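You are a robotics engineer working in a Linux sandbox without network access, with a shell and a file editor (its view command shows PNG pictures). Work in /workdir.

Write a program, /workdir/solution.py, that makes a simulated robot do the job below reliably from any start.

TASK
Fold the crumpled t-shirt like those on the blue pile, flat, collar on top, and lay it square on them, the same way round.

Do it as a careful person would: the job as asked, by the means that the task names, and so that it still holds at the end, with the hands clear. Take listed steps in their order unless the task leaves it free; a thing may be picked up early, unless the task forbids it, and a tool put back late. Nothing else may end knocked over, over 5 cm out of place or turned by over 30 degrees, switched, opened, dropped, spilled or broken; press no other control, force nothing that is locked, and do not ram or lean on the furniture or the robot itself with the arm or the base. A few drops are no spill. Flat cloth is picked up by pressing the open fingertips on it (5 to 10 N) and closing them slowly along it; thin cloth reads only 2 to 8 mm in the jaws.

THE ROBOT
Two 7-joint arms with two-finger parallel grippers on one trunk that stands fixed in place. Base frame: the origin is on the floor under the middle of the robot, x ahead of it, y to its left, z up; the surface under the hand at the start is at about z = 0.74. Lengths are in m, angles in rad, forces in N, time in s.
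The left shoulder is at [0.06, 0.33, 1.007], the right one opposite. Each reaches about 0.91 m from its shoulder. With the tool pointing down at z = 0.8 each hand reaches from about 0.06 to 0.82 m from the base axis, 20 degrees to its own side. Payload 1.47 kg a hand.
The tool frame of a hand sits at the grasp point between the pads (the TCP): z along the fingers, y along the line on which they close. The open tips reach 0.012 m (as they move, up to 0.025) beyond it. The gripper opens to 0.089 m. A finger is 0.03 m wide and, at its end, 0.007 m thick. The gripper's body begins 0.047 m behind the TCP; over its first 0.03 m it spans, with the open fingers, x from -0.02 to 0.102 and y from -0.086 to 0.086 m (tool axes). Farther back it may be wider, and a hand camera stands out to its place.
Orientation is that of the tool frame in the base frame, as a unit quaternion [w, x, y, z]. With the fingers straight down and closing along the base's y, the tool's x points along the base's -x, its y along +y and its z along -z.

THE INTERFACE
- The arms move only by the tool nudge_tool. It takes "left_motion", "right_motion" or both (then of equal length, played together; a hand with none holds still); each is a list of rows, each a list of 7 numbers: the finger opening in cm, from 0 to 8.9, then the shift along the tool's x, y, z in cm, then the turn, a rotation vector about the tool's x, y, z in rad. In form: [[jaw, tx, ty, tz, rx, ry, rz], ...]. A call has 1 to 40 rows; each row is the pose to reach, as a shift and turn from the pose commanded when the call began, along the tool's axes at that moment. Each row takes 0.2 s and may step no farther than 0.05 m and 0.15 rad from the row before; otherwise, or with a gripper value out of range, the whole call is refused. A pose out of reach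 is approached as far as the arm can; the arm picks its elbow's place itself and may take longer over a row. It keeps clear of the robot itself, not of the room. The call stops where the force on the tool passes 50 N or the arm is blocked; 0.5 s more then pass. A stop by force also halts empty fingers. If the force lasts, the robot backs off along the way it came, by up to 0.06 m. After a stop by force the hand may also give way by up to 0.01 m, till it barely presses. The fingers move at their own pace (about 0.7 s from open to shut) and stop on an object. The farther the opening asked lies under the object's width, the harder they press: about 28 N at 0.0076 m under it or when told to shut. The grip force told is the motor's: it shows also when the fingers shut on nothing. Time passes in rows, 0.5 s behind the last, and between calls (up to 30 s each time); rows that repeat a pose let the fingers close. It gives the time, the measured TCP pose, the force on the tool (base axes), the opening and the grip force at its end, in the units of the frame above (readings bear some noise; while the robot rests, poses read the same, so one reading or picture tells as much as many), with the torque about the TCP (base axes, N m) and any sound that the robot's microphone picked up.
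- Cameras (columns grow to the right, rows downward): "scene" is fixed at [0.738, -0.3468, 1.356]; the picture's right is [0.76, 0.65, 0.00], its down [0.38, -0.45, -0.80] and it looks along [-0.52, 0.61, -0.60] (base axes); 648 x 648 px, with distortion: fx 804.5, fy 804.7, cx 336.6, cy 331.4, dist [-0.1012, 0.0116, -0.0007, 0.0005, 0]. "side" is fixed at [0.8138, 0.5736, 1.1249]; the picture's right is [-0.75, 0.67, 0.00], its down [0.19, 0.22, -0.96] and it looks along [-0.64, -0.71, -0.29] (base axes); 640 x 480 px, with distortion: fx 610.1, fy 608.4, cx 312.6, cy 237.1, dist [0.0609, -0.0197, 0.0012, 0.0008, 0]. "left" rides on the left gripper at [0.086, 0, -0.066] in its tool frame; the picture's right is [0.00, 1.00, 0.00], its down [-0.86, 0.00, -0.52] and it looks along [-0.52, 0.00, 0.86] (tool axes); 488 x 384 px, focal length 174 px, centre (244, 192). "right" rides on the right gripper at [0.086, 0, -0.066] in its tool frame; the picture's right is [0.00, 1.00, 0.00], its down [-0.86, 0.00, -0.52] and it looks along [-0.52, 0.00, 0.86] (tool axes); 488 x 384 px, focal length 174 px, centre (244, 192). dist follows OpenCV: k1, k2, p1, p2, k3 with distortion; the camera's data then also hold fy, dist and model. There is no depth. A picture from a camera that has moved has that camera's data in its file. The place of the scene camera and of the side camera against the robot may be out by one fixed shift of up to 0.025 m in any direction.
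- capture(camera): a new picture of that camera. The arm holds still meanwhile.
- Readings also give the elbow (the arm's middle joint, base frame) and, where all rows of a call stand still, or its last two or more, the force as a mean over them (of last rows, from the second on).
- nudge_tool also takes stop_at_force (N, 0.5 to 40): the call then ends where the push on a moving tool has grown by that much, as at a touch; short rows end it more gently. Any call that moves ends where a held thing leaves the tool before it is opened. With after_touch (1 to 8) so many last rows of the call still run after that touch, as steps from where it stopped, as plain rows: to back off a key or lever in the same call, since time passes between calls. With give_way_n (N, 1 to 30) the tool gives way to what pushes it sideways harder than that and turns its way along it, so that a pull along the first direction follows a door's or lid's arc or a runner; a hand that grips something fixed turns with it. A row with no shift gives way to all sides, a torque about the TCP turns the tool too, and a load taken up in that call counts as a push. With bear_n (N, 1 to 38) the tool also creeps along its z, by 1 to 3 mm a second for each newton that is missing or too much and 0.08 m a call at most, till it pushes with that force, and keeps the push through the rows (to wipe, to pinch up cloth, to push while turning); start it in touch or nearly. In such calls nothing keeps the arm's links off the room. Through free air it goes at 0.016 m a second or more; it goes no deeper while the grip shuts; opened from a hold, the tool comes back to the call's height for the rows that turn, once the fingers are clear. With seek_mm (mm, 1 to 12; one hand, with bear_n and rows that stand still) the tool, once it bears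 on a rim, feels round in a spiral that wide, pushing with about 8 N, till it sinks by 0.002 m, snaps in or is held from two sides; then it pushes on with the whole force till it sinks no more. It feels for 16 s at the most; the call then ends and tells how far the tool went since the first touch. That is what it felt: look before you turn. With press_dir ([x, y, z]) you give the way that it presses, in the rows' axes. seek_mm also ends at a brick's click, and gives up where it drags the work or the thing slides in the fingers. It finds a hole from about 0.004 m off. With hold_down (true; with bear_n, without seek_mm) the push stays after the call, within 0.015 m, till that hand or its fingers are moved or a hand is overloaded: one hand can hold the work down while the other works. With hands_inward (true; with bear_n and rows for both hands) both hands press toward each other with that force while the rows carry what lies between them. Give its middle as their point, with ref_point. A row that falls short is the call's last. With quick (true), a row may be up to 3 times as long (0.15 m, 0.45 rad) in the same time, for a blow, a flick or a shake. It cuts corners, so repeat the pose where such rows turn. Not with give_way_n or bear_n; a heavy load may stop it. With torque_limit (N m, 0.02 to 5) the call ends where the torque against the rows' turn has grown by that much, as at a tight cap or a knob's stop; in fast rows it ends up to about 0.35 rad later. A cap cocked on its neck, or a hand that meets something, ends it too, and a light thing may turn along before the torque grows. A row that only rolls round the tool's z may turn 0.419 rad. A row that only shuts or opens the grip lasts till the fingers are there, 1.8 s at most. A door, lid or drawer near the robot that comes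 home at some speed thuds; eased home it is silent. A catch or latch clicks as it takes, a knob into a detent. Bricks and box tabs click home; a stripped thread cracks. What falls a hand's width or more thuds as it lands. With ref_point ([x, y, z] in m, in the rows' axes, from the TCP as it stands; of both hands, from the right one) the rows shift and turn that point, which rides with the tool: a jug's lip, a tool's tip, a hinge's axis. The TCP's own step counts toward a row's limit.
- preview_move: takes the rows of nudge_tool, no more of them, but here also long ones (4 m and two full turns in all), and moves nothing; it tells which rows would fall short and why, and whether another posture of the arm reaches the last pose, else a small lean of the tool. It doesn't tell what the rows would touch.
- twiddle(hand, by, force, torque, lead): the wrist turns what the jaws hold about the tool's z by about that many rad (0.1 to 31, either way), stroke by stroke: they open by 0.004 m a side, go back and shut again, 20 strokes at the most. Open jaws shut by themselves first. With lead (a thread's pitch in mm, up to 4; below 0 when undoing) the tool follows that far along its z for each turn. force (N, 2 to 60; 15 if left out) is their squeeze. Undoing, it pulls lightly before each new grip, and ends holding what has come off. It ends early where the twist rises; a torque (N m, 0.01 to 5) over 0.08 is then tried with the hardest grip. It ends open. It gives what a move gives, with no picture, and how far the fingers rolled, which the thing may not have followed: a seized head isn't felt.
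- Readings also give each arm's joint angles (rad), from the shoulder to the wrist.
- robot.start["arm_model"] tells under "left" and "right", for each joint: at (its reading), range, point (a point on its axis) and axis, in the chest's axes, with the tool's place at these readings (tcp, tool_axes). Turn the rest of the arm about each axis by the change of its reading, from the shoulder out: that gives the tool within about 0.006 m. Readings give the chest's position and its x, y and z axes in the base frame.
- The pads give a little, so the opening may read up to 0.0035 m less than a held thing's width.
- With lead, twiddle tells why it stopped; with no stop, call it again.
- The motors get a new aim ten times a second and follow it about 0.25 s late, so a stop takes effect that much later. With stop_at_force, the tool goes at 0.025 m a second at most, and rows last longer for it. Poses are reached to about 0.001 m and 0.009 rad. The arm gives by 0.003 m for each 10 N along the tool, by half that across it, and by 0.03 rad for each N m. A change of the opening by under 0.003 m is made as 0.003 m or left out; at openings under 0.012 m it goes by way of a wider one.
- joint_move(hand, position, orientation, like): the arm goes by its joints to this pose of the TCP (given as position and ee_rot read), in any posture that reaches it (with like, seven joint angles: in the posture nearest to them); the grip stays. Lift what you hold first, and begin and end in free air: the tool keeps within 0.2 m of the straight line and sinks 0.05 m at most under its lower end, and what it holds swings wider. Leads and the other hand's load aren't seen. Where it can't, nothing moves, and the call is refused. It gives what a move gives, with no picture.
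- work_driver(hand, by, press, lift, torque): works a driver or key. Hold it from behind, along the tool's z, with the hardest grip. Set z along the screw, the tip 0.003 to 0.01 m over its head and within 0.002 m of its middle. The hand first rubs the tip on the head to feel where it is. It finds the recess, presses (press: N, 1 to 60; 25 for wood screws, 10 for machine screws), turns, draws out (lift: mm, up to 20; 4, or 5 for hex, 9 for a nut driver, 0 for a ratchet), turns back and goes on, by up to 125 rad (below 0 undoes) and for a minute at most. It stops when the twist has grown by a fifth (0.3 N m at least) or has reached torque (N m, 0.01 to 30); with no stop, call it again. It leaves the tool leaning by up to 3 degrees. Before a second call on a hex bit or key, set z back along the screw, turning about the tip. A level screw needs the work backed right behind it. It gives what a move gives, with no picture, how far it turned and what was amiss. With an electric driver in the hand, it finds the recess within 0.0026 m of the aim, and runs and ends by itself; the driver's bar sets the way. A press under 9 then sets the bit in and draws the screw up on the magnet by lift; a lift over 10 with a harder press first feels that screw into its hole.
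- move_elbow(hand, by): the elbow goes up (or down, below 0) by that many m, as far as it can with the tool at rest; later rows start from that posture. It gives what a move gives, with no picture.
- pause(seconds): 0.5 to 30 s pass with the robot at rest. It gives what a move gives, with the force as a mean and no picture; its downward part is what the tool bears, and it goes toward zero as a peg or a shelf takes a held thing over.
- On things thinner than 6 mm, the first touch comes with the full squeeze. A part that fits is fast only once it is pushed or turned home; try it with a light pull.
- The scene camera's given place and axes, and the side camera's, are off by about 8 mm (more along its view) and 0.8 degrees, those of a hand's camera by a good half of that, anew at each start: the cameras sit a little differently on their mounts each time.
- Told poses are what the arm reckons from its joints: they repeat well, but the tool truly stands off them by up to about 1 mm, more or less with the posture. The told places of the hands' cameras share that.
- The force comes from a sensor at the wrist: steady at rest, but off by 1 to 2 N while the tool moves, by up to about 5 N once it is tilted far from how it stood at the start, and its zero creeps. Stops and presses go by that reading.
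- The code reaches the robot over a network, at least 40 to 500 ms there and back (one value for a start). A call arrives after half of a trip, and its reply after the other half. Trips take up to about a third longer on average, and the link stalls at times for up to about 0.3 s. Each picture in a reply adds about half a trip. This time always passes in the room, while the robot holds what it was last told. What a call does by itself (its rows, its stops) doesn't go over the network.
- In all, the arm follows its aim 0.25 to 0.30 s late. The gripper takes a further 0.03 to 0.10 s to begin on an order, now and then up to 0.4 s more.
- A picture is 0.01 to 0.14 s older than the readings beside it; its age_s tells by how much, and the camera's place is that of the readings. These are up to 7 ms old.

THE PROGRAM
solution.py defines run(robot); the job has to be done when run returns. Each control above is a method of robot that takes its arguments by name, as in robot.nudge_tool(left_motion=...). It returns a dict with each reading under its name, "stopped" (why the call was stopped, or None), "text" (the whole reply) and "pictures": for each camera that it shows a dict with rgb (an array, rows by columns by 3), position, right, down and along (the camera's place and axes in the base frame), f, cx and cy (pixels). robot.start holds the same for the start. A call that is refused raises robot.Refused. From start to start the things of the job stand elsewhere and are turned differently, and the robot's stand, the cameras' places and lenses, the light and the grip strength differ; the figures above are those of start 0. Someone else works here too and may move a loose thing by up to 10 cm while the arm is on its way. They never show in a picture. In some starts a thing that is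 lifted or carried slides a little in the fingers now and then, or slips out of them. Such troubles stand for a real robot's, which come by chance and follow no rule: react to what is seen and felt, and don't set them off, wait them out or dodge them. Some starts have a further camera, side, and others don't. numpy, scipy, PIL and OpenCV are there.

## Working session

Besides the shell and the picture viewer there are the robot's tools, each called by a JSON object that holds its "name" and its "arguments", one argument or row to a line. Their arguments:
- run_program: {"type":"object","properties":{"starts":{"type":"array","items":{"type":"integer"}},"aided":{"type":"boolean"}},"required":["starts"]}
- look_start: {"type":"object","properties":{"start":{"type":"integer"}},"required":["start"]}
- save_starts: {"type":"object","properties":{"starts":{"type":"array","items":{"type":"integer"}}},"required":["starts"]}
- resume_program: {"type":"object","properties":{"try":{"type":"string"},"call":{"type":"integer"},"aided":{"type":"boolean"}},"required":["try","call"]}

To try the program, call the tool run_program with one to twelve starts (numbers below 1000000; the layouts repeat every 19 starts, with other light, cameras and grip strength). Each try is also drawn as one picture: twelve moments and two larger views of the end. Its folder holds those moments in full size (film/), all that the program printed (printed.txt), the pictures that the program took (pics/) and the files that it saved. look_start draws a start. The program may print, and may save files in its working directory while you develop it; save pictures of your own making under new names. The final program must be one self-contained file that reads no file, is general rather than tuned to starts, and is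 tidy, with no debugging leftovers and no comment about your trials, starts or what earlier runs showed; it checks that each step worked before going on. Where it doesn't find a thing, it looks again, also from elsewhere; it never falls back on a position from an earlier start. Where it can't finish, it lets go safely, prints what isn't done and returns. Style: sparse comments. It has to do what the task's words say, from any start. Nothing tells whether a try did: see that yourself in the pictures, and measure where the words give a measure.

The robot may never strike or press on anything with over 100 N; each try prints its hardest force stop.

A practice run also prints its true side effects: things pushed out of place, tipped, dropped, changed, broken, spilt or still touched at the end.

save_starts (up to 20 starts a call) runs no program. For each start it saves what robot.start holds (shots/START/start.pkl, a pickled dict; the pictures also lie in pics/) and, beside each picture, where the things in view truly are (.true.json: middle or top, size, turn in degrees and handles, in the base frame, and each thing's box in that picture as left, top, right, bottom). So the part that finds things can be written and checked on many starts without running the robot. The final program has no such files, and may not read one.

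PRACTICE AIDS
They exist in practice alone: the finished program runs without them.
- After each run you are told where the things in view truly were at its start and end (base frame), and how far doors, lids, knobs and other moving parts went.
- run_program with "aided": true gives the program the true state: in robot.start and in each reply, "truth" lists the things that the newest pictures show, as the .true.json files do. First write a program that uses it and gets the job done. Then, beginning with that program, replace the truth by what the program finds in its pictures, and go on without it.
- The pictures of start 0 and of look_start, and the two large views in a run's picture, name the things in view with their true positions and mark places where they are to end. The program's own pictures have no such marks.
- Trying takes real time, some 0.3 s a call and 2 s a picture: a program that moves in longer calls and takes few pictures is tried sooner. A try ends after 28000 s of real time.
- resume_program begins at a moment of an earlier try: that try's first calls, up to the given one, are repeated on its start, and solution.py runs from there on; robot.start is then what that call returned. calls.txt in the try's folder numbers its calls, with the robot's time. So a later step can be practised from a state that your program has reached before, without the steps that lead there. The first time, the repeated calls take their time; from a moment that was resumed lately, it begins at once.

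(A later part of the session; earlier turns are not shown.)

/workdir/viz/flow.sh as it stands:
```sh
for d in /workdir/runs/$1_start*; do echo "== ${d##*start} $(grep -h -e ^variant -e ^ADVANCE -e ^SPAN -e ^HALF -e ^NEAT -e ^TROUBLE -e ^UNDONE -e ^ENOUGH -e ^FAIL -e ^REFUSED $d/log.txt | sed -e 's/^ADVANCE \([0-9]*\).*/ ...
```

```bash
cd /workdir; cat src/p/5_job.py
```

```text
PILE_TOP = 0.779
DIAGONAL = 0.66
SQUARE = vec((1, 1), (-1, 1), (-1, -1), (1, -1))


class Job:
    GAP = 6.0

    def __init__(self, robot):
        self.hands = Hands(robot)
        self.failures = Trouble, robot.Refused, ValueError
        self.pile = self.home = None
        self.right_end = -np.inf
        self.shirt_y = 0.0
        self.slid = self.stacked = False
        self.hangs = self.spreads = self.troubles = 0

    # Looking

    def survey(self):
        hands = self.hands
        self.rest(LEFT)
        for y in (0.0, -0.3, -0.55):
            view = hands.view(RIGHT, hands.pose(RIGHT, vec(0.28, y, 1.32), tool(0, 0.4)))
            box = self.lone_pile(view)
            if box and box.frame.origin[1] > y - 0.45:
                break
        if not box:
            raise Trouble("no pile of folded shirts found")
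        self.pile = box.frame
        self.measure_table(view)
        self.calibrate(view, box.outline)
        self.measure_table(view)
        box = self.lone_pile(self.view_pile()) or box
        self.pile = self.home = Frame(box.frame.origin, box.frame.angle + np.pi * (box.notch(-1) > box.notch(1) + 0.004))
        self.shape, self.size = self.pile.local(box.outline), vec(box.length, box.width) + 0.007
        return True

    def lone_pile(self, view):
        boxes = [Oblong(outline, 0.0) for outline in outlines(view.cloth(PILE_TOP - 0.01), 0.07)]
        boxes = [box for box in boxes if box.fill > 0.88 and view.emblem(box.outline, PILE_TOP)[1] > 0.001]
        return max(boxes, key=lambda box: box.fill, default=None)

    def measure_table(self, view):
        wood = outlines(cv2.morphologyEx(view.wood(), cv2.MORPH_OPEN, disc(5)))
        if not wood:
            raise Trouble("no table found")
        table = resampled(cv2.convexHull(wood[0].astype(np.float32))[:, 0])[0]
        offset = table - self.pile.origin
        self.near = np.median(table[(offset[:, 0] < 0) & (np.abs(offset[:, 1] - 0.2) < 0.3), 0])
        self.right_end = self.hands.wall = table[np.abs(offset[:, 0]) < 0.1, 1].min()

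    def calibrate(self, view, outline):
        hands = self.hands
        mark = at(view.emblem(outline, PILE_TOP)[0], PILE_TOP)
        window = mark[:2] + 0.09 * SQUARE
        sightings = [(view, view.pixel(mark))]
        slant = 0.9 if norm(mark[:2] - hands.arms[RIGHT].shoulder[:2]) > 0.435 else -0.45
        for distance, yaw, tilt, aside in ((0.5, 0, 0.17, 0.2), (0.3, 0, slant, 0), (0.22, 0, 0.17, 0),
                                           (0.32, 1.0, 0.17, 0.1), (0.32, -1.0, 0.17, -0.1)):
            target = mark + at(aside * unit(yaw + QUARTER), 0)
            view = hands.view(RIGHT, hands.aim(RIGHT, target, distance, tool(yaw, tilt)))
            spot, size = view.emblem(window, PILE_TOP)
            if size > 0.001:
                sightings.append((view, view.pixel(at(spot, PILE_TOP))))
        mount, mark = calibrate(sightings, mark)
        if max(norm(view.pixel(mark) - pixel) for view, pixel in sightings) < 2:
            hands.mounts[RIGHT] = mount

    def view_pile(self):
        self.rest(LEFT)
        return self.hands.view(RIGHT, self.hands.aim(RIGHT, at(self.pile.origin, PILE_TOP), 0.46, tool(-QUARTER, 0.17)))

    def pile_outline(self, view, z):
        return max(outlines(view.cloth(z), 0.05), key=lambda o: depth_in(o, [self.pile.origin])[0], default=None)

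    def find_pile(self):
        """Whether the pile is to be seen clearly; if not, it is taken to lie where it was left."""
        for _ in range(3):
            expected = self.pile
            outline = self.pile_outline(self.view_pile(), PILE_TOP + (0.01 if self.stacked else -0.01))
            fit = outline is not None and Fit(outline, self.shape, expected.angle + np.arange(-0.6, 0.61, 0.05))
            if fit and fit.agrees() > 0.45:
                self.pile = fit.frame
                self.home = self.home if self.slid else self.pile
                if norm(fit.frame.origin - expected.origin) < 0.035:
                    return True
        return False

    def lies_neatly(self, slack=0.0):
        """Whether the shirt keeps within the pile's edges, with its print upright in the middle."""
        view = self.view_pile()
        outline = self.pile_outline(view, PILE_TOP + 0.017)
        if outline is None or view.emblem(outline, PILE_TOP)[1] < 0.0025:
            return False
        beyond = np.abs(self.pile.local(outline)).max(0) - self.size / 2
        mark = view.lettering(outline, PILE_TOP + 0.025, self.pile.angle + np.pi)
        astray = np.abs(self.pile.local(mark.origin) - (self.size[0] / 2 - EMBLEM[0], 0))
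        askew = abs(wrap(mark.angle - self.pile.angle - np.pi))
        return max(*beyond, *astray) < 0.02 + slack and askew < 0.12 + 5 * slack

    def rest(self, hand):
        if hand == LEFT:
            self.hands.travel(LEFT, vec(0.27, 0.7, 1.2), tool(0.5))
        else:
            self.hands.travel(RIGHT, vec(0.45, max(-0.4, self.right_end + 0.25), 1.2), tool())

    def beside_pile(self, view, z=TABLE + 0.004):
        """The outline of the cloth that lies on the table apart from the pile."""
        corners = self.pile.world((self.size / 2 + 0.012) * SQUARE)
        shadow = view.eye[:2] + (corners - view.eye[:2]) * (view.eye[2] - z) / (view.eye[2] - PILE_TOP)
        hull = cv2.convexHull(np.vstack([corners, shadow]).astype(np.float32))[:, 0]
        cloth = view.cloth(z) & (1 - filled(hull)) & (GRID[..., 0] > self.near - 0.05)
        found = outlines(cv2.morphologyEx(cloth, cv2.MORPH_OPEN, disc(2)), 0.008)
        return found[0] if found else None

    def find_shirt(self):
        hands = self.hands
        self.rest(LEFT)
        for y in (self.shirt_y, 0.1, -0.4):
            place = vec(self.near + 0.07, np.clip(y, max(-0.4, self.right_end + 0.45), 0.1), 1.32)
            view = hands.view(RIGHT, hands.pose(RIGHT, place, tool(0, 0.4)))
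            outline = self.beside_pile(view)
            if outline is not None:
                self.shirt_y = middle(outline)[1]
                break
        return view, outline

    def look_closely(self, spot, distance):
        self.rest(LEFT)
        view = self.hands.view(RIGHT, self.hands.aim(RIGHT, at(spot, TABLE), distance, tool(0, 0.17)))
        outline = self.beside_pile(view)
        if outline is None:
            raise Trouble("the shirt has gone")
        return view, outline

    # Taking hold and letting go

    def pinch_pose(self, hand, spot, yaw, z):
        """A pose just over the cloth with both fingertips at one height, as near to yaw as can be."""
        arm, options = self.hands.arms[hand], []
        for swing in np.arange(0, 1.5, 0.15):
            for tilt in np.arange(-0.7, 0.71, 0.05):
                R = tool(yaw + np.clip(wrap(arm.bearing(spot) - yaw, QUARTER), -swing, swing), tilt)
                p = at(spot, z + 0.011 + 0.015 * abs(np.sin(tilt))) - FINGERTIP * R[:, 2]
                options.append((100 * arm.strain(p, R) + swing + abs(tilt), p, R))
        return min(options, key=lambda option: option[0])[1:]

    def pinch(self, spots, gap=4.0, press=6, z=TABLE):
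        hands = self.hands
        poses = {hand: self.pinch_pose(hand, spot, yaw, z) for hand, (spot, yaw) in spots.items()}
        for hand in sorted(spots, reverse=True):
            hands.travel(hand, *hands.pose(hand, poses[hand][0] + (0, 0, 0.17), poses[hand][1]))
        for gap in (gap, gap + 1.5):
            hands.follow({hand: [(p + (0, 0, 0.05), R)] for hand, (p, R) in poses.items()}, 0.04, jaw=gap)
            hands.go(poses, 0.025)
            if not hands.reached(poses, 0.02):
                raise Trouble("a hand didn't get to the cloth")
            hands.grip(spots, gap, 0.65 * gap, 0.33 * gap, 0, bear_n=press)
            if all(map(hands.holds, spots)):
                return
            self.release(spots)
        raise Trouble("a pinch caught no cloth")

    def take(self, left, right, then, **options):
        """Pinches both ends of a line that is to be turned to the angle then."""
        angle, spots, flips = QUARTER + wrap(heading(left - right) - QUARTER), {}, {}
        if norm(left - right) < 0.22:
            raise Trouble("the hands would be too close to each other")
        for hand, spot in zip(HANDS, (left, right)):
            bearing = self.hands.arms[hand].bearing(spot)
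            flips[hand] = min((0, -np.pi), key=lambda f: abs(angle + f - bearing) + abs(then + f + 0.3 * SIDE[hand]))
            spots[hand] = spot, angle + flips[hand]
        self.pinch(spots, **options)
        return Carry(self.hands, flips)

    def release(self, which=HANDS, gap=3.0):
        hands = self.hands
        hands.grip(which, gap)
        ways = {}
        for hand in which:
            p, R = hands.position(hand) - 0.04 * hands.rotation(hand)[:, 2], hands.rotation(hand)
            ways[hand] = [(p, R), hands.pose(hand, p + (0, 0, 0.12), R)]
        hands.follow(ways, 0.05)

    def slide_pile(self, y):
        """Pushes the pile along the table with the open fingers of the right hand; tells if it is then seen."""
        seen = self.find_pile()
        for _ in range(3):
            if abs(y - self.pile.origin[1]) < 0.02:
                break
            self.push(vec(self.home.origin[0], y))
            seen = self.find_pile()
        return seen

    def push(self, goal):
        hands, arm = self.hands, self.hands.arms[RIGHT]
        way = np.sign(goal[1] - self.pile.origin[1])
        behind = vec(-0.005, way * (self.size[1] / 2 + 0.013))
        first, last = self.pile.origin - behind - (0, 0.035 * way), goal - behind
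        facing = 1 if first[1] < self.right_end + 0.125 else -way

        def pose(spot, height):
            options = []
            for lean in np.arange(0, 0.5, 0.02):
                R = tool(facing * QUARTER, facing * (0.08 * way + lean * np.sign(spot[1] - arm.shoulder[1])))
                p = at(spot, TABLE + height + 0.015 * abs(R[2, 0])) - 0.012 * R[:, 2]
                options.append((round(arm.strain(p, R), 3), lean, p, R))
            return min(options, key=lambda option: option[:2])[2:]

        hands.travel(RIGHT, *pose(first, 0.2))
        hands.follow({RIGHT: [pose(first, 0.06)]}, 0.04, jaw=OPEN)
        hands.follow({RIGHT: [pose(first, 0.012)]}, 0.025)
        self.slid, stalls = True, 0
        while stalls < 4:
            here = hands.position(RIGHT)[:2]
            spots = np.linspace(here + (0, 0.01 * way), last, 9)
            hands.follow({RIGHT: [pose(spot, 0.002 + 0.001 * stalls) for spot in spots]}, 0.02, stop_at_force=15)
            spot = hands.position(RIGHT)[:2] + 0.012 * hands.rotation(RIGHT)[:2, 2]
            stalls = stalls + 1 if way * (hands.position(RIGHT)[1] - here[1]) < 0.008 else 0
            if way * (last[1] - spot[1]) < 0.006:
                break
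        self.pile = Frame(spot + behind, self.pile.angle)
        hands.follow({RIGHT: [pose(spot - (0, 0.03 * way), 0.012), pose(spot - (0, 0.04 * way), 0.18)]})

    # Untangling

    def reaches(self, hand, spot, most=0.82):
        return spot[0] > self.near + 0.005 and norm(spot - self.hands.arms[hand].shoulder[:2]) < most

    def open_cuff(self, view, outline):
        """The hand that is to take a cuff so that the shirt is then drawn out face down, and that cuff."""
        shirt = Shirt(outline)
        if shirt.shows_collar():
            face = 1 if view.emblem(outline, TABLE)[1] > 0.001 else -1
            for hand in (RIGHT, LEFT):
                side = -face * SIDE[hand]
                spot = shirt.frame.world(CUFF * (1, side))
                if shirt.agrees((0.1, 0.3), (0.3 * side, 0.4 * side), 0.015) > 0.75 and self.reaches(hand, spot):
                    return hand, spot
        return None

    def loose_end(self, outline):
        """A hand, and the place and yaw at which it is to take the shirt's end that points away from the pile."""
        outline = self.look_closely(middle(outline), 0.55)[1]
        m = cv2.moments(outline.astype(np.float32))
        away = heading(middle(outline) - self.pile.origin)
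        frame = Frame(middle(outline), away + wrap(np.arctan2(2 * m["mu11"], m["mu20"] - m["mu02"]) / 2 - away, QUARTER))
        local = frame.local(outline)
        if area(outline) < 0.06:
            inset = 0.022 + 0.01 * (self.troubles % 3)
            ends = local[np.argsort(3 * np.abs(local[:, 1] - 0.02) - local[:, 0])] - (inset, 0)
        else:
            ends = local[np.argsort(-np.abs(local[:, 0] + 0.1 * (-1) ** (self.hangs + self.troubles)))]
            ends *= 1 - 0.03 / np.linalg.norm(ends, axis=1)[:, None]
        ends = frame.world(ends)
        for spot in (*ends[depth_in(outline, ends) > 0.005], frame.origin):
            for hand in (RIGHT, LEFT):
                if self.reaches(hand, spot, 0.79):
                    return hand, spot, wrap(frame.angle - QUARTER, QUARTER)
        raise Trouble("the shirt is out of reach")

    def spying(self, hand, target, swing):
        """A level look at target from the hand's own side, with the camera beside the fingers."""
        R = tool(-SIDE[hand] * (QUARTER + swing), QUARTER) @ turn([0, 0, -SIDE[hand] * QUARTER])
        return target - R @ (0.3 * vec(-0.17, 0, 0.985) + CAMERA), R

    def hang(self, hand):
        hands = self.hands
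        top = vec(max(self.near + 0.17, 0.46), 0.08 * SIDE[hand], 1.68)
        if hand == LEFT:
            top[1] = max(top[1], self.right_end + 0.64)
        R = tool(-0.4 * SIDE[hand])
        p = hands.position(hand)
        hands.follow({hand: [hands.pose(hand, at(p, max(p[2], 0.9)), hands.rotation(hand)),
                             hands.pose(hand, at((p + top) / 2, max(p[2], 1.15)), R)]})
        hands.follow({hand: [hands.pose(hand, at(top, z), R) for z in (1.35, 1.5, 1.68)]}, 0.07)
        if not hands.holds(hand):
            raise Trouble("the shirt slipped from the hand")
        hands.travel(OTHER[hand], *self.spying(OTHER[hand], at(top, 0.94), -0.25))
        hands.wait(1.5)

    def lowest_point(self, hand):
        """Where the shirt in the other hand hangs lowest, from two views of this hand's camera."""
        hands = self.hands
        top = hands.position(OTHER[hand])
        tip, sightings = at(top, 0.94), []
        for _ in range(3):
            rays = []
            for swing in (-0.25, 0.35):
                pose = self.spying(hand, at(tip, max(tip[2], 0.94)), swing)
                if norm(pose[0] - hands.position(hand)) > 0.01:
                    hands.go({hand: pose}, 0.08, jaw=OPEN)
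                view = hands.view(hand)
                rays.append((view.eye, view.lowest(top)))
            (a, u), (b, v) = rays
            s, t = np.linalg.lstsq(np.c_[u, -v], b - a, rcond=None)[0]
            found = (a + s * u + b + t * v) / 2
            if norm(found[:2] - top[:2]) < 0.2:
                doubt = norm(a + s * u - b - t * v) + 0.15 * abs(found[2] - a[2])
                tip = found
                sightings.append((doubt, *tip))
                if doubt < 0.018:
                    break
        if not sightings:
            raise Trouble("the hanging shirt's lowest corner is not to be made out")
        return vec(*min(sightings)[1:])

    def catch(self, hand, by_cuff):
        hands = self.hands
        R = tool(-1.4 * SIDE[hand], 1.45)
        for depth in (0.025 if by_cuff else 0.015, 0.025, 0.035):
            tip = self.lowest_point(hand)
            p = at(tip, max(tip[2] + depth, 0.88))
            hands.go({hand: (p - 0.12 * R[:, 2], R)}, 0.11, jaw=OPEN)
            hands.go({hand: (p + 0.005 * R[:, 2], R)}, 0.03)
            hands.grip([hand], 0)
            if hands.holds(hand):
                return norm(hands.position(LEFT) - hands.position(RIGHT))
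            hands.go({hand: (p - 0.15 * R[:, 2], R)}, 0.05, jaw=OPEN)
        raise Trouble("the hanging shirt's lowest corner wasn't caught")

    def untangle(self, hand, spot, yaw, by_cuff, z=TABLE):
        """Hangs the shirt between two opposite corners and draws it out on the table."""
        hands = self.hands
        self.rest(OTHER[hand])
        self.pinch({hand: (spot, yaw)}, z=z)
        self.hangs, self.spreads, self.stacked = self.hangs + 1, 0, False
        self.shirt_y = max(0.0, self.pile.origin[1] + (0.48 if hand == LEFT and by_cuff else 0.54))
        origin = vec(min(self.near + 0.54, 0.79 - 0.2 * self.shirt_y), self.shirt_y, TABLE)
        for last in (False, True):
            self.hang(hand)
            span = self.catch(OTHER[hand], by_cuff and not last)
            carry = Carry(hands, {LEFT: -np.pi, RIGHT: 0})
            done = last or span > DIAGONAL
            carry.half = span / 2 - 0.05 if done else span / 3
            carry.centre, carry.angle = origin + (-0.33, 0, 0.54), QUARTER
            hands.go(carry.poses(carry.centre, QUARTER, (0, 0)), 0.045)
            if done:
                break
            self.release([hand], OPEN)
            self.rest(hand)
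            hand = OTHER[hand]
        carry.half = span / 2 + 0.003
        carry.lay(origin, [(-0.48, 0.48, -0.4), (-0.46, 0.44, -0.4), (-0.33, 0.36, -0.2), (-0.21, 0.25, 0),
                           (-0.11, 0.14, 0), (-0.04, 0.06, 0), (0, 0.025, 0)])
        self.release(gap=5.0)

    # Folding

    def shoulders(self, view, outline):
        """The wearer's right and left shoulder, if they lie open and the hands can take them uncrossed."""
        shirt = Shirt(outline)
        face = 1 if view.emblem(outline, TABLE)[1] > 0.001 else -1
        left, right = (shirt.shoulder(-face * SIDE[hand]) for hand in HANDS)
        if (shirt.shows_collar() and left is not None and right is not None and left[1] > right[1] + 0.03
                and self.reaches(LEFT, left) and self.reaches(RIGHT, right)):
            return left, right
        return None

    def spread(self, left, right):
        """Hangs the shirt by its shoulders and lays it down on its back."""
        self.spreads += 1
        carry = self.take(left, right, QUARTER, press=10)
        self.shirt_y = max(0.0, self.pile.origin[1] + 0.47)
        end = vec(min(self.near + 0.56, 0.80 - 0.3 * self.shirt_y), self.shirt_y, TABLE)
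        run = end[0] - self.near - 0.04
        carry.move([(at(carry.centre, TABLE + 0.28), carry.angle, 0.0), (end + (0.08 - run, 0, 0.65), QUARTER, 0.0)])
        carry.tighten(0.015)
        carry.lay(end, [(-run, 0.62, 0), (0.01 - run, run + 0.02, 0), (-0.25, 0.27, 0), (-0.1, 0.11, 0), (0, 0.02, -0.3)])
        self.release()
        return end[:2] + (SHOULDER[0] - EMBLEM[0], 0)

    def waist(self, spot):
        """Where to pinch both sides of the shirt that lies on its back, for the fold across it."""
        view, outline = self.look_closely(spot - (0.08, 0), 0.52)
        frame = view.lettering(outline, TABLE + 0.004, np.pi)
        frame = Frame(frame.origin, np.pi + 0.5 * wrap(frame.angle - np.pi))
        down, across = frame.local(resampled(outline, 0.004)[0]).T
        row = self.size[0] - EMBLEM[0] - 0.019
        sides = [side * across[(np.abs(down - row) < 0.02) & (side * across > 0.1)] for side in (-1, 1)]
        if min(map(len, sides)) < 5 or sum(map(np.median, sides)) < 2 * HALF_WIDTH - 0.07:
            raise Trouble("the shirt doesn't lie flat")
        return [frame(row, side * (np.median(edge) - 0.016)) for side, edge in zip((-1, 1), sides)]

    def halve(self, spot):
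        """Lifts the shirt by its waist and lays it down with the lower half underneath."""
        carry = self.take(*self.waist(spot), QUARTER, gap=4.5, press=10)
        self.shirt_y = self.bench_y() + 0.44
        fold = vec(self.near + 0.05, self.shirt_y, TABLE)
        carry.move([(carry.centre + (0.08, 0, 0.2), carry.angle, 0.0),
                    (vec(fold[0] + 0.36, carry.centre[1], TABLE + 0.42), QUARTER, 0.0),
                    (fold + (0.41, 0, 0.40), QUARTER, 0.0)])
        carry.tighten(0.025)
        carry.lay(fold, [(0.41, 0.375, 0), (0.27, 0.265, 0), (0.13, 0.14, 0), (0.04, 0.05, 0.2), (0, 0.02, 0.3)])
        self.release()
        return fold[:2] + (self.size[0] - EMBLEM[0], 0)

    def bench_y(self):
        """Where both hands reach over the pile, and over the shirt beside it."""
        return min(-0.10 - 0.65 * (self.near - 0.18), self.home.origin[1] + 0.56)

    def halved_frame(self, spot):
        """The frame of the shirt folded in half, and how far down its fold lies, and how aslant."""
        view, outline = self.look_closely(spot - (0, 0.06), 0.5)
        frame = view.lettering(outline, TABLE + 0.008, np.pi)
        down, across = frame.local(resampled(outline, 0.004)[0]).T
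        fold = (down > 0.1) & (np.abs(across) < 0.17)
        if np.count_nonzero(fold) < 40:
            raise Trouble("the fold is not to be seen")
        slope, below = np.polyfit(across[fold], down[fold], 1)
        if abs(slope) > 0.08 or not -0.025 < EMBLEM[0] + below - self.size[0] < 0.012:
            raise Trouble("the fold across the shirt is out of true")
        frame = Frame(frame.origin, frame.angle - slope / 2)
        return Frame(frame.world(-EMBLEM), frame.angle), EMBLEM[0] + below, slope

    def stack(self, spot):
        """Lifts the halved shirt by the line of one side fold and lowers it onto the pile in an S."""
        self.halved_frame(spot)
        if not self.slide_pile(self.bench_y()):
            raise Trouble("the pile is not to be seen clearly")
        frame, length, slant = self.halved_frame(spot)
        width, pile = self.size[1], self.pile
        low = length + slant * width / 4 - 0.013
        high = np.clip(2 * length - LENGTH + slant * width + 0.055, 0.06, low - 0.225)
        angle = pile.angle + np.pi
        line = [frame(down, width / 2 + 0.005) for down in (low, high)]
        carry = self.take(*line, angle, z=TABLE + 0.002, gap=self.GAP, press=10)
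        edge = at(pile(length / 2 + 0.003 - (low + high) / 2, width / 2 + 0.012), PILE_TOP)
        apart = vec(-0.35, 0.35)
        carry.move([(carry.centre + (0, 0.06, 0.25), carry.angle, 0.0),
                    (at(carry.centre, PILE_TOP + 0.53), angle, apart),
                    (edge + at(-0.2 * pile.axes[1], 0.53), angle, apart)])
        carry.tighten(0.012)
        self.hands.wait(1.0)
        carry.lay(edge, [(-0.19, 0.50, apart), (-0.055, 0.38, apart), (0.03, 0.29, apart), (0, 0.255, apart),
                         (-0.15, 0.13, apart), (0.045 - width, 0.05, (-0.1, 0.35)), (-width, 0.02, (0, 0.35))])
        self.release()
        self.stacked = True

    # The whole job

    def put_down(self):
        """Lowers whatever a hand still holds onto the table beside the pile, and lets go."""
        hands = self.hands
        holders = [hand for hand in HANDS if hands.holds(hand)]
        if len(holders) == 2:
            lower = min(holders, key=lambda hand: hands.position(hand)[2])
            slack = hands.position(OTHER[lower]) - hands.position(lower)
            hands.go({lower: (hands.position(lower) + 0.03 * slack / norm(slack), hands.rotation(lower))}, 0.03)
            holders.remove(lower)
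        free = [hand for hand in HANDS if hand not in holders]
        hands.jaws.update({hand: 0 for hand in holders})
        self.release(free, 5.0)
        for hand in free:
            self.rest(hand)
        for hand in holders:
            self.shirt_y = max(0.0, self.pile.origin[1] + 0.45)
            p, R = hands.position(hand), tool(hands.arms[hand].bearing(vec(0.5, self.shirt_y)))
            place = vec(self.near + 0.22, self.shirt_y)
            hands.go({hand: hands.pose(hand, at(p, max(p[2], 1.3)), hands.rotation(hand))}, 0.045)
            hands.travel(hand, *hands.pose(hand, at(place, 1.45), R))
            hands.follow({hand: [hands.pose(hand, at(place, 1.0), R), hands.pose(hand, at(place + (0.1, 0), 0.86), R)]})
            self.release([hand], 5.0)
            self.rest(hand)
```

```bash
cd /workdir; cat src/p/6_run.py src/p/dev.py src/p/e10.py; cat build.sh
```

```text
    def recover(self, trouble):
        print("Trouble:", trouble)
        self.troubles += 1
        for _ in range(3):
            try:
                return self.put_down()
            except self.failures as again:
                print("Trouble in letting go:", again)

    def advance(self):
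        """Takes the shirt a stage further; True once it has been folded onto the pile."""
        park = max(-0.25, self.right_end + 0.27)
        if self.pile.origin[1] > park + 0.03:
            self.slide_pile(min(park, self.home.origin[1]))
        view, outline = (None, None) if self.stacked else self.find_shirt()
        if outline is None:
            self.untangle(RIGHT, self.pile.origin, 0.0, False, PILE_TOP + 0.01)
        elif shoulders := self.spreads < 2 and self.shoulders(view, outline):
            self.stack(self.halve(self.spread(*shoulders)))
            return True
        elif cuff := self.open_cuff(view, outline):
            self.untangle(*cuff, 0.0, True)
        else:
            self.untangle(*self.loose_end(outline), self.hangs == 0)
        return False

    def persist(self, step, times):
        for _ in range(times):
            try:
                if step():
                    return True
            except self.failures as trouble:
                self.recover(trouble)
        return False

    def bring_pile_home(self):
        self.slide_pile(self.home.origin[1])
        return norm(self.pile.origin - self.home.origin) < 0.035

    def work(self):
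        """Does the job, and tells what is left undone."""
        if not self.persist(self.survey, 2):
            return ["the pile of folded shirts wasn't found, so the shirt isn't folded"]
        for _ in range(4):
            folded = self.persist(self.advance, 8)
            neat = folded and self.persist(self.lies_neatly, 1)
            home = self.persist(self.bring_pile_home, 2)
            neat = neat and self.persist(lambda: self.lies_neatly(0.005), 1)
            if neat or not folded:
                break
        checks = ((folded, "the shirt isn't folded"), (neat, "the shirt doesn't lie square on the pile"),
                  (home, "the pile isn't back in its place"))
        return [fault for passed, fault in checks if not passed]


def run(robot):
    job = Job(robot)
    undone = job.work()
    for hand in HANDS:
        job.persist(lambda: job.rest(hand), 1)
    print("Not done: " + "; ".join(undone) + "." if undone else "The shirt lies folded on the pile.")

# ---------------------------------------------------------------- dev harness
import os, time, pickle, sys, traceback
LOGF = open('log.txt', 'a')
def log(*a):
    print(*[np.round(x, 3).tolist() if isinstance(x, (np.ndarray, float, np.floating)) else x for x in a], file=LOGF, flush=True)
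class Spy:
    def __init__(s, robot):
        s.r = robot; s.start = dict(robot.start); s.Refused = robot.Refused; s.n = 0; s.t0 = time.time(); s.truth = robot.start.get('truth'); s.tag = ''
        if 'arm_model' not in s.start: s.start['arm_model'] = pickle.load(open('/workdir/shots/0/start.pkl', 'rb'))['arm_model']
        s.st = s.start
    def __getattr__(s, name):
        def call(**k):
            f = sys._getframe(1); names = []
            while f and len(names) < 9:
                if f.f_code.co_name not in ('play', 'follow', 'go', 'view', 'call', 'move', 'run', 'grip', 'wait', 'travel', 'attempt', 'work') and f.f_code.co_filename == call.__code__.co_filename: names.append(f.f_code.co_name)
                f = f.f_back
            who = '<'.join(names[:3])
            try: r = getattr(s.r, name)(**k)
            except s.Refused as e: log('REFUSED', name, who, str(e)[:200]); raise
            s.n += 1
            if name == 'capture':
                s.truth = r.get('truth'); cam = k['camera']
                pickle.dump((r['pictures'][cam], s.truth, {a: b for a, b in s.st.items() if a not in ('pictures', 'text', 'arm_model')}, getattr(s, 'mounts', {}).get(cam)), open(f'cap_{s.n:03d}_{cam}_{s.tag or (names + ['top'])[0]}.pkl', 'wb'))
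                log(f'#{s.n} capture {cam} {who}')
                for t in s.truth or []:
                    if t['name'] == 'blue t-shirt': log('     truth', t['own_corners'], t['neck'], t['lies_open'], t['top_z'], t.get('size'), t.get('yaw'))
                    elif 'folded' in t['name'] and t['centre'][2] > 0.76: log('     pile', t['centre'], t['yaw'])
                return r
            if name == 'preview_move': log('   preview', r['text'][:200]); return r
            opts = {a: b for a, b in k.items() if 'motion' not in a and a not in ('position', 'orientation', 'like')}
            rows = len(k.get('left_motion') or k.get('right_motion') or [])
            log(f"#{s.n} t={r['time']} real={time.time()-s.t0:.0f} {name[:5]}{rows} {who} {opts}", 'STOP ' + r['stopped'][:110] if r['stopped'] else '')
            for h in HANDS:
                m = k.get(h + '_motion')
                if m or k.get('hand') == h:
                    R0 = Rotation.from_quat(np.roll(s.st[h + '_ee_rot'], -1)).as_matrix()
                    goal = np.array(s.st[h + '_position']) + R0 @ np.array(m[-1][1:4]) / 100 if m else np.array(k.get('position', r[h + '_position']))
                    e = norm(goal - r[h + '_position'])
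                    log('    ', h, np.array(r[h + '_position']), f'ERR={e:.3f}' if e > 0.012 and not r['stopped'] and 'bear_n' not in k else '', 'F', r[h + '_contact_force'], 'jaw', r[h + '_opening'], np.round(r[h + '_joint angles'], 1).tolist())
            s.st = r
            return r
        return call
def start_number(robot):
    d = os.getcwd()
    import re; return int(re.search(r'start(\d+)', d)[1]) if 'start' in d else robot.sid
def restore(job, run, sid):
    import re
    line = [l for l in open(f'/workdir/runs/{run}_start{sid}/log.txt') if l.startswith('SURVEY')][0]
    v = [float(x) for x in re.findall(r'-?\d+\.?\d*(?:e-?\d+)?', line)]
    job.near, job.right_end, job.size = v[0], v[1], vec(*v[2:4]); job.hands.wall = v[1]
    job.pile = job.home = Frame(v[4:6], v[6]); job.hands.mounts[RIGHT] = vec(*v[7:13]) / 1000
    import glob
    pic, *_ = pickle.load(open(sorted(glob.glob(f'/workdir/runs/{run}_start{sid}/cap_*_view_pile.pkl'))[0], 'rb'))
    job.shape = job.pile.local(job.lone_pile(View(pic, job.hands.mounts[RIGHT])).outline)
    job.untouched = False
def shirt_truth(spy):
    return [t for t in spy.truth if t['name'] == 'blue t-shirt'][0]
class Enough(BaseException): pass
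def neat_numbers(job, view):
    outline = job.pile_outline(view, PILE_TOP + 0.017); L = job.pile.local(outline)
    mark = view.lettering(outline, PILE_TOP + 0.025, job.pile.angle + np.pi)
    return ('beyond far,left', L.max(0) - job.size / 2, 'near,right', -L.min(0) - job.size / 2, 'print', job.pile.local(mark.origin) - (job.size[0] / 2 - EMBLEM[0], 0),
            wrap(mark.angle - job.pile.angle - np.pi), round(view.emblem(outline, PILE_TOP)[1], 4))
def harness(robot, limit):
    spy = Spy(robot); job = Job(spy); spy.mounts = job.hands.mounts; hands = job.hands
    def wrap_(name, tag=None, after=None, before=None):
        o = getattr(job, name)
        def attempt(*a, **k):
            if before: before(*a)
            old = spy.tag; spy.tag = tag or old
            try: r = o(*a, **k)
            finally: spy.tag = old
            if after: after(r, *a)
            return r
        setattr(job, name, attempt)
    last = {}
    def timeup(*a):
        log('ADVANCE', hands.state['time'])
        if hands.state['time'] > limit: raise Enough
    wrap_('survey', after=lambda r: log('SURVEY', job.near, job.right_end, job.size, job.home.origin, job.home.angle, hands.mounts[RIGHT] * 1000))
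    wrap_('view_pile', after=lambda r: last.update(view=r))
    wrap_('find_shirt', 'open'); wrap_('waist', 'flat'); wrap_('advance', before=timeup)
    wrap_('halved_frame', 'half', lambda r, *a: log('HALF', r[1], r[2]))
    wrap_('find_pile', 'pile', lambda r: log('PILE', r, job.pile.origin, job.pile.angle))
    wrap_('catch', after=lambda r, *a: log('SPAN', r))
    def judged(r, *a):
        try: log('NEAT', r, *neat_numbers(job, last['view']))
        except Exception as e: log('NEAT', r, repr(e))
        if not a and job.EXTRA: job.EXTRA()
    wrap_('lies_neatly', 'end', judged)
    wrap_('recover', before=lambda t: log('TROUBLE', repr(t)[:160], [f.name for f in traceback.extract_tb(t.__traceback__) if f.name != 'attempt'][1:6]))
    job.EXTRA = None
    return spy, job, hands
def run(robot):
    sid = start_number(robot); k = (sid // 19) % 12
    spy, job, hands = harness(robot, 470)
    job.GAP = (6.0, 7.0)[k % 2]; log('variant', k, job.GAP)
    def level():
        spy.tag = 'level'
        hands.view(LEFT, job.spying(LEFT, at(job.pile.origin + (0, 0.04), 0.87), -0.15)); spy.tag = ''
        hands.go({LEFT: (hands.position(LEFT) + (0, 0.05, 0.15), hands.rotation(LEFT))})
        job.rest(LEFT)
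    job.EXTRA = level
    try:
        undone = job.work(); log('UNDONE', undone)
        spy.tag = 'side'
        hands.view(RIGHT, hands.aim(RIGHT, at(job.pile.origin, PILE_TOP), 0.36, tool(-1.5, 0.8)))
        if k % 3 == 0 and not undone:
            spy.tag = 'pat'
            for x in (-0.14, 0.11):
                p, R = job.pinch_pose(RIGHT, job.pile(x, -0.115), QUARTER, PILE_TOP + 0.02)
                hands.travel(RIGHT, p + (0, 0, 0.12), R); hands.follow({RIGHT: [(p + (0, 0, 0.04), R)]}, 0.04, jaw=5.0)
                hands.follow({RIGHT: [(p - (0, 0, 0.03), R)]}, 0.02, stop_at_force=4)
                hands.follow({RIGHT: [(p + (0, 0, 0.12), R)]})
                job.view_pile()
        job.rest(RIGHT)
    except Enough: log('ENOUGH')
    except Exception: log('FAIL', traceback.format_exc()[-400:])
cd /workdir/src/p; cat [1-6]_*.py ${1:+dev.py $1.py} > /workdir/solution.py; cd /tmp; python3 -c "import sys; sys.path.insert(0,'/workdir'); import solution"
```

```bash
cd /workdir; sh viz/flow.sh 020 | cut -c1-420; cat viz/open.py viz/r0.py viz/creep.py; python3 viz/creep.py 020
```

```text
== 1613 v 0 6.0 |27 REFUSED joint_move look_closely<loose_end<advance it found no way there; nothing moved sp0.722 |104 sp0.684 |157 HALF 0.359 0.025 HALF 0.359 0.029 NEAT False  [-0.004, 0.025]  [0.002, 0.009] print [-0.002, -0.005] -0.005 0.004 |331 sp0.538 sp0.648 |435 sp0.683 |497 ENOUGH 
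== 1615 v 1 7.0 |24 sp0.746 |73 HALF 0.359 0.02 HALF 0.359 0.021 NEAT True  [-0.006, 0.011]  [0.004, 0.009] print [-0.001, -0.007] 0.01 0.004 NEAT True  [-0.003, 0.021]  [0.0, -0.002] print [0.002, 0.004] -0.01 0.004 UNDONE [] 
== 1635 v 2 6.0 |22 sp0.716 |71 sp0.724 |122 HALF 0.369 -0.017 HALF 0.369 -0.016 NEAT False  [-0.009, 0.007]  [0.024, 0.016] print [0.006, 0.0] -0.01 0.004 |284 no cloth hangs from the hand) [untangle, catch, lowest_point, lowest] |328 sp0.56 sp0.665 |410 sp0.748 |460 REFUSED joint_move pinch<untangle<advance it found no way there; nothing moved "a hand didnt get to the cloth") [untangle, pinch] |481 ENOUGH 
== 1655 v 3 7.0 |25 sp0.741 |72 HALF 0.354 0.032 HALF 0.354 0.022 NEAT True  [-0.002, 0.01]  [0.001, 0.009] print [0.001, -0.009] 0.015 0.004 NEAT True  [-0.003, -0.0]  [-0.004, 0.013] print [0.002, -0.019] -0.005 0.004 UNDONE [] 
== 1676 v 4 6.0 |29 sp0.733 |83 HALF 0.373 -0.039 HALF 0.373 -0.045 NEAT False  [-0.004, 0.01]  [0.037, 0.012] print [0.007, -0.002] 0.025 0.004 |281 sp0.53 sp0.723 |362 sp0.72 |420 sp0.72 |475 ENOUGH 
== 1696 v 5 7.0 |24 sp0.719 |76 the fold across the shirt is out of true) [stack, halved_frame] |161 sp0.749 |216 HALF 0.366 0.007 HALF 0.366 0.006 NEAT True  [0.006, 0.019]  [0.005, 0.016] print [0.005, -0.011] -0.005 0.005 NEAT False  [0.014, -0.001]  [-0.004, 0.04] print [0.011, -0.031] 0.03 0.005 |387 no cloth hangs from the hand) [untangle, catch, lowest_point, lowest] |426 no cloth hangs from the hand) [untangl
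== 1718 v 6 6.0 |23 sp0.738 |71 the fold across the shirt is out of true) [stack, halved_frame] |155 HALF 0.345 0.017 HALF 0.345 0.02 NEAT True  [-0.007, 0.015]  [-0.006, 0.01] print [-0.002, -0.005] 0.015 0.005 NEAT False  [-0.009, -0.003]  [-0.007, 0.021] print [-0.002, -0.03] 0.0 0.005 |353 sp0.546 sp0.697 |428 sp0.696 |470 ENOUGH 
== 1738 v 7 7.0 |25 Slipped( 8 (right hand)) [untangle, hang, follow, play] |54 sp0.709 |101 sp0.701 |147 the fold across the shirt is out of true) [stack, halved_frame] |231 sp0.761 |276 the fold across the shirt is out of true) [stack, halved_frame] |362 HALF 0.347 0.002 HALF 0.348 0.006 NEAT True  [-0.011, 0.013]  [-0.009, 0.012] print [-0.006, -0.008] -0.01 0.005 NEAT True  [-0.016, 0.021]  [-0.007, 0.001] print 
== 1758 v 8 6.0 |23 sp0.736 |67 HALF 0.355 0.026 HALF 0.354 0.036 NEAT True  [-0.007, 0.003]  [0.002, 0.009] print [0.002, 0.001] 0.005 0.004 NEAT True  [-0.003, -0.002]  [-0.001, 0.018] print [0.005, -0.011] -0.005 0.004 UNDONE [] 
== 1779 v 9 7.0 |29 sp0.737 |87 HALF 0.353 0.028 HALF 0.353 0.024 NEAT True  [-0.004, 0.015]  [0.02, 0.006] print [0.001, -0.003] 0.005 0.005 NEAT True  [-0.003, 0.015]  [0.019, -0.0] print [0.001, -0.005] 0.02 0.005 UNDONE [] 
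== 1802 v 10 6.0 |27 sp0.729 Slipped( 6 (right hand)) [untangle, lay, move, follow] |100 sp0.729 |158 sp0.782 |233 sp0.678 |290 HALF 0.364 0.023 HALF 0.364 0.021 NEAT False  [0.002, 0.023]  [0.017, 0.008] print [0.002, -0.005] 0.005 0.005 |509 ENOUGH 
== 1823 v 11 7.0 |27 sp0.736 |79 HALF 0.358 0.018 HALF 0.358 0.012 NEAT False  [-0.008, 0.008]  [0.021, 0.02] print [-0.003, -0.008] 0.02 0.005 |296 sp0.54 sp0.6 |393 sp0.733 |457 sp0.767 Slipped( 8 (right hand)) [untangle, lay, move, follow] REFUSED joint_move put_down<recover<persist it found no way there; nothing moved |532 ENOUGH 
# open.py RUN cols : every look at the laid-out shirt but the first, with the fit and what followed
import sys; sys.path.insert(0,'/workdir/viz')
from tv import Tile,mosaic,dirs
from r0 import *
T=[]
for d in dirs(sys.argv[1]):
    j=job_of(d); L=open(d+'/log.txt').read()
    for f in sorted(glob.glob(d+'/cap_*_open.pkl'))[1:]:
        n=int(f.split('cap_')[-1][:3]); v,tr=view_of(f); t=([x for x in tr or [] if x['name']=='blue t-shirt'] or [None])[0]
        P=re.findall(r'^PILE True \[(.*?), (.*?)\] (.*)',L.split(f'#{n} capture')[0],re.M)
        j.pile=S.Frame([float(x) for x in P[-1][:2]],0) if P else j.home
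        o=j.beside_pile(v)
        if o is None: continue
        nxt=L.split(f'#{n} capture')[1][:2500]; what='SPREAD' if 'spread' in nxt.split('bear_n')[0] else 'loose' if 'loose_end' in nxt.split('bear_n')[0] else 'cuff'
        if what=='SPREAD' and len(sys.argv)>3: continue
        k=Tile(v,S.middle(o),0.36,0.47,0.003,0.744); k.truth(t); sh=S.Shirt(o); k.poly(sh.frame.world(S.SHIRT),(0,255,0) if sh.shows_collar() else (255,255,0))
        k.title(f"{d[-4:]}#{n} {what} s{sh.score(sh.frame):.0f} c{sh.agrees((-0.01,0.05),(-0.16,0.16)):.2f} y{S.middle(o)[1]:.2f}"); T.append(k)
mosaic(T,int(sys.argv[2]),'/workdir/viz/a.png')
import sys; sys.path.insert(0,'/workdir/viz'); sys.path.insert(0,'/workdir')
import solution as S, glob, pickle, re, numpy as np, types, time
def job_of(d):
    line=[l for l in open(d+'/log.txt') if l.startswith('SURVEY')][0]
    v=[float(x) for x in re.findall(r'-?\d+\.?\d*(?:e-?\d+)?',line)]
    r=types.SimpleNamespace(start=pickle.load(open('/workdir/shots/0/start.pkl','rb')),Refused=KeyError)
    j=S.Job(r); j.near,j.right_end,j.size=v[0],v[1],S.vec(*v[2:4]); j.pile=j.home=S.Frame(v[4:6],v[6]); return j
def view_of(f):
    pic,truth,st,m=pickle.load(open(f,'rb')); return S.View(pic,m if m is not None else np.zeros(6)),truth
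if __name__=='__main__':
  for d in sorted(glob.glob('runs/01[36]_start*')):
    j=job_of(d); f=sorted(glob.glob(d+'/cap_*_open.pkl'))[0]; v,_=view_of(f); o=j.beside_pile(v); t=time.time(); sh=S.Shirt(o)
    out=f"{d[-4:]} {sh.score(sh.frame):.0f} {sh.agrees((-0.01, 0.05), (-0.16, 0.16)):.2f} {sh.shows_collar()} {time.time()-t:.1f}s"
    for f in sorted(glob.glob(d+'/cap_*_end.pkl'))[:1] if '016' in d else []:
        v,tr=view_of(f); P=[x for x in tr if 'folded' in x['name'] and x['centre'][2]>0.76]
        if P: j.pile=S.Frame(P[0]['centre'],np.radians(P[0]['yaw']+90)); out+=' '+str([np.round(x,3).tolist() if not isinstance(x,str) else x for x in S.neat_numbers(j,v)])
    print(out)
import sys,glob,re,numpy as np
for d in sorted(sum([glob.glob(f'/workdir/runs/{r}_start*') for r in sys.argv[1].split(',')],[])):
    L=open(d+'/log.txt').read().split('\n'); prev=None; cur=None; stops=calls=0; t0=t=None; ts=0
    for i,l in enumerate(L):
        m=re.match(r'#\d+ t=([\d.]+)',l)
        if m:
            tn=float(m[1])
            if ('push' in l or 'slide_pile' in l) and 'stop_at_force' in l: calls+=1; stops+='STOP' in l; ts+=tn-t
            t=tn
        if l.startswith('     truth') and i+1<len(L) and L[i+1].startswith('     pile'):
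            v=[float(x) for x in re.findall(r'-?\d+\.\d+',l)]; p=[float(x) for x in re.findall(r'-?\d+\.\d+',L[i+1])]
            pts=np.array(v[:15]).reshape(5,3)
            if pts[:,2].min()>0.77:
                rel=pts[:,:2].mean(0)-p[:2]
                if prev and abs(p[1]-prev[1][1])>0.03: print(d.split('/')[-1],f'slid {p[1]-prev[1][1]:+.3f} creep {np.round(rel-prev[0],3)} ratio {(rel-prev[0])[1]/(p[1]-prev[1][1]):.3f} calls {calls} stops {stops} time {ts:.0f}')
                prev=rel,p
            else: prev=None
            stops=calls=0; ts=0
020_start1613 slid +0.071 creep [-0.     0.004] ratio 0.054 calls 1 stops 0 time 6
020_start1613 slid -0.158 creep [ 0.001 -0.009] ratio 0.056 calls 1 stops 0 time 8
020_start1615 slid -0.177 creep [-0.001 -0.011] ratio 0.064 calls 1 stops 0 time 9
020_start1635 slid -0.149 creep [ 0.    -0.008] ratio 0.054 calls 1 stops 0 time 7
020_start1655 slid -0.433 creep [-0.001 -0.025] ratio 0.059 calls 1 stops 0 time 19
020_start1676 slid -0.381 creep [-0.004 -0.021] ratio 0.056 calls 1 stops 0 time 17
020_start1696 slid -0.086 creep [ 0.001 -0.005] ratio 0.063 calls 1 stops 0 time 6
020_start1718 slid -0.565 creep [-0.003 -0.036] ratio 0.064 calls 3 stops 2 time 26
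020_start1738 slid -0.562 creep [-0.    -0.023] ratio 0.041 calls 3 stops 2 time 26
020_start1758 slid -0.366 creep [-0.002 -0.022] ratio 0.060 calls 1 stops 0 time 16
020_start1779 slid -0.552 creep [-0.001 -0.03 ] ratio 0.054 calls 2 stops 1 time 26
020_start1802 slid -0.562 creep [-0.005 -0.032] ratio 0.058 calls 2 stops 1 time 26
020_start1823 slid -0.268 creep [-0.003 -0.017] ratio 0.064 calls 1 stops 0 time 12
```

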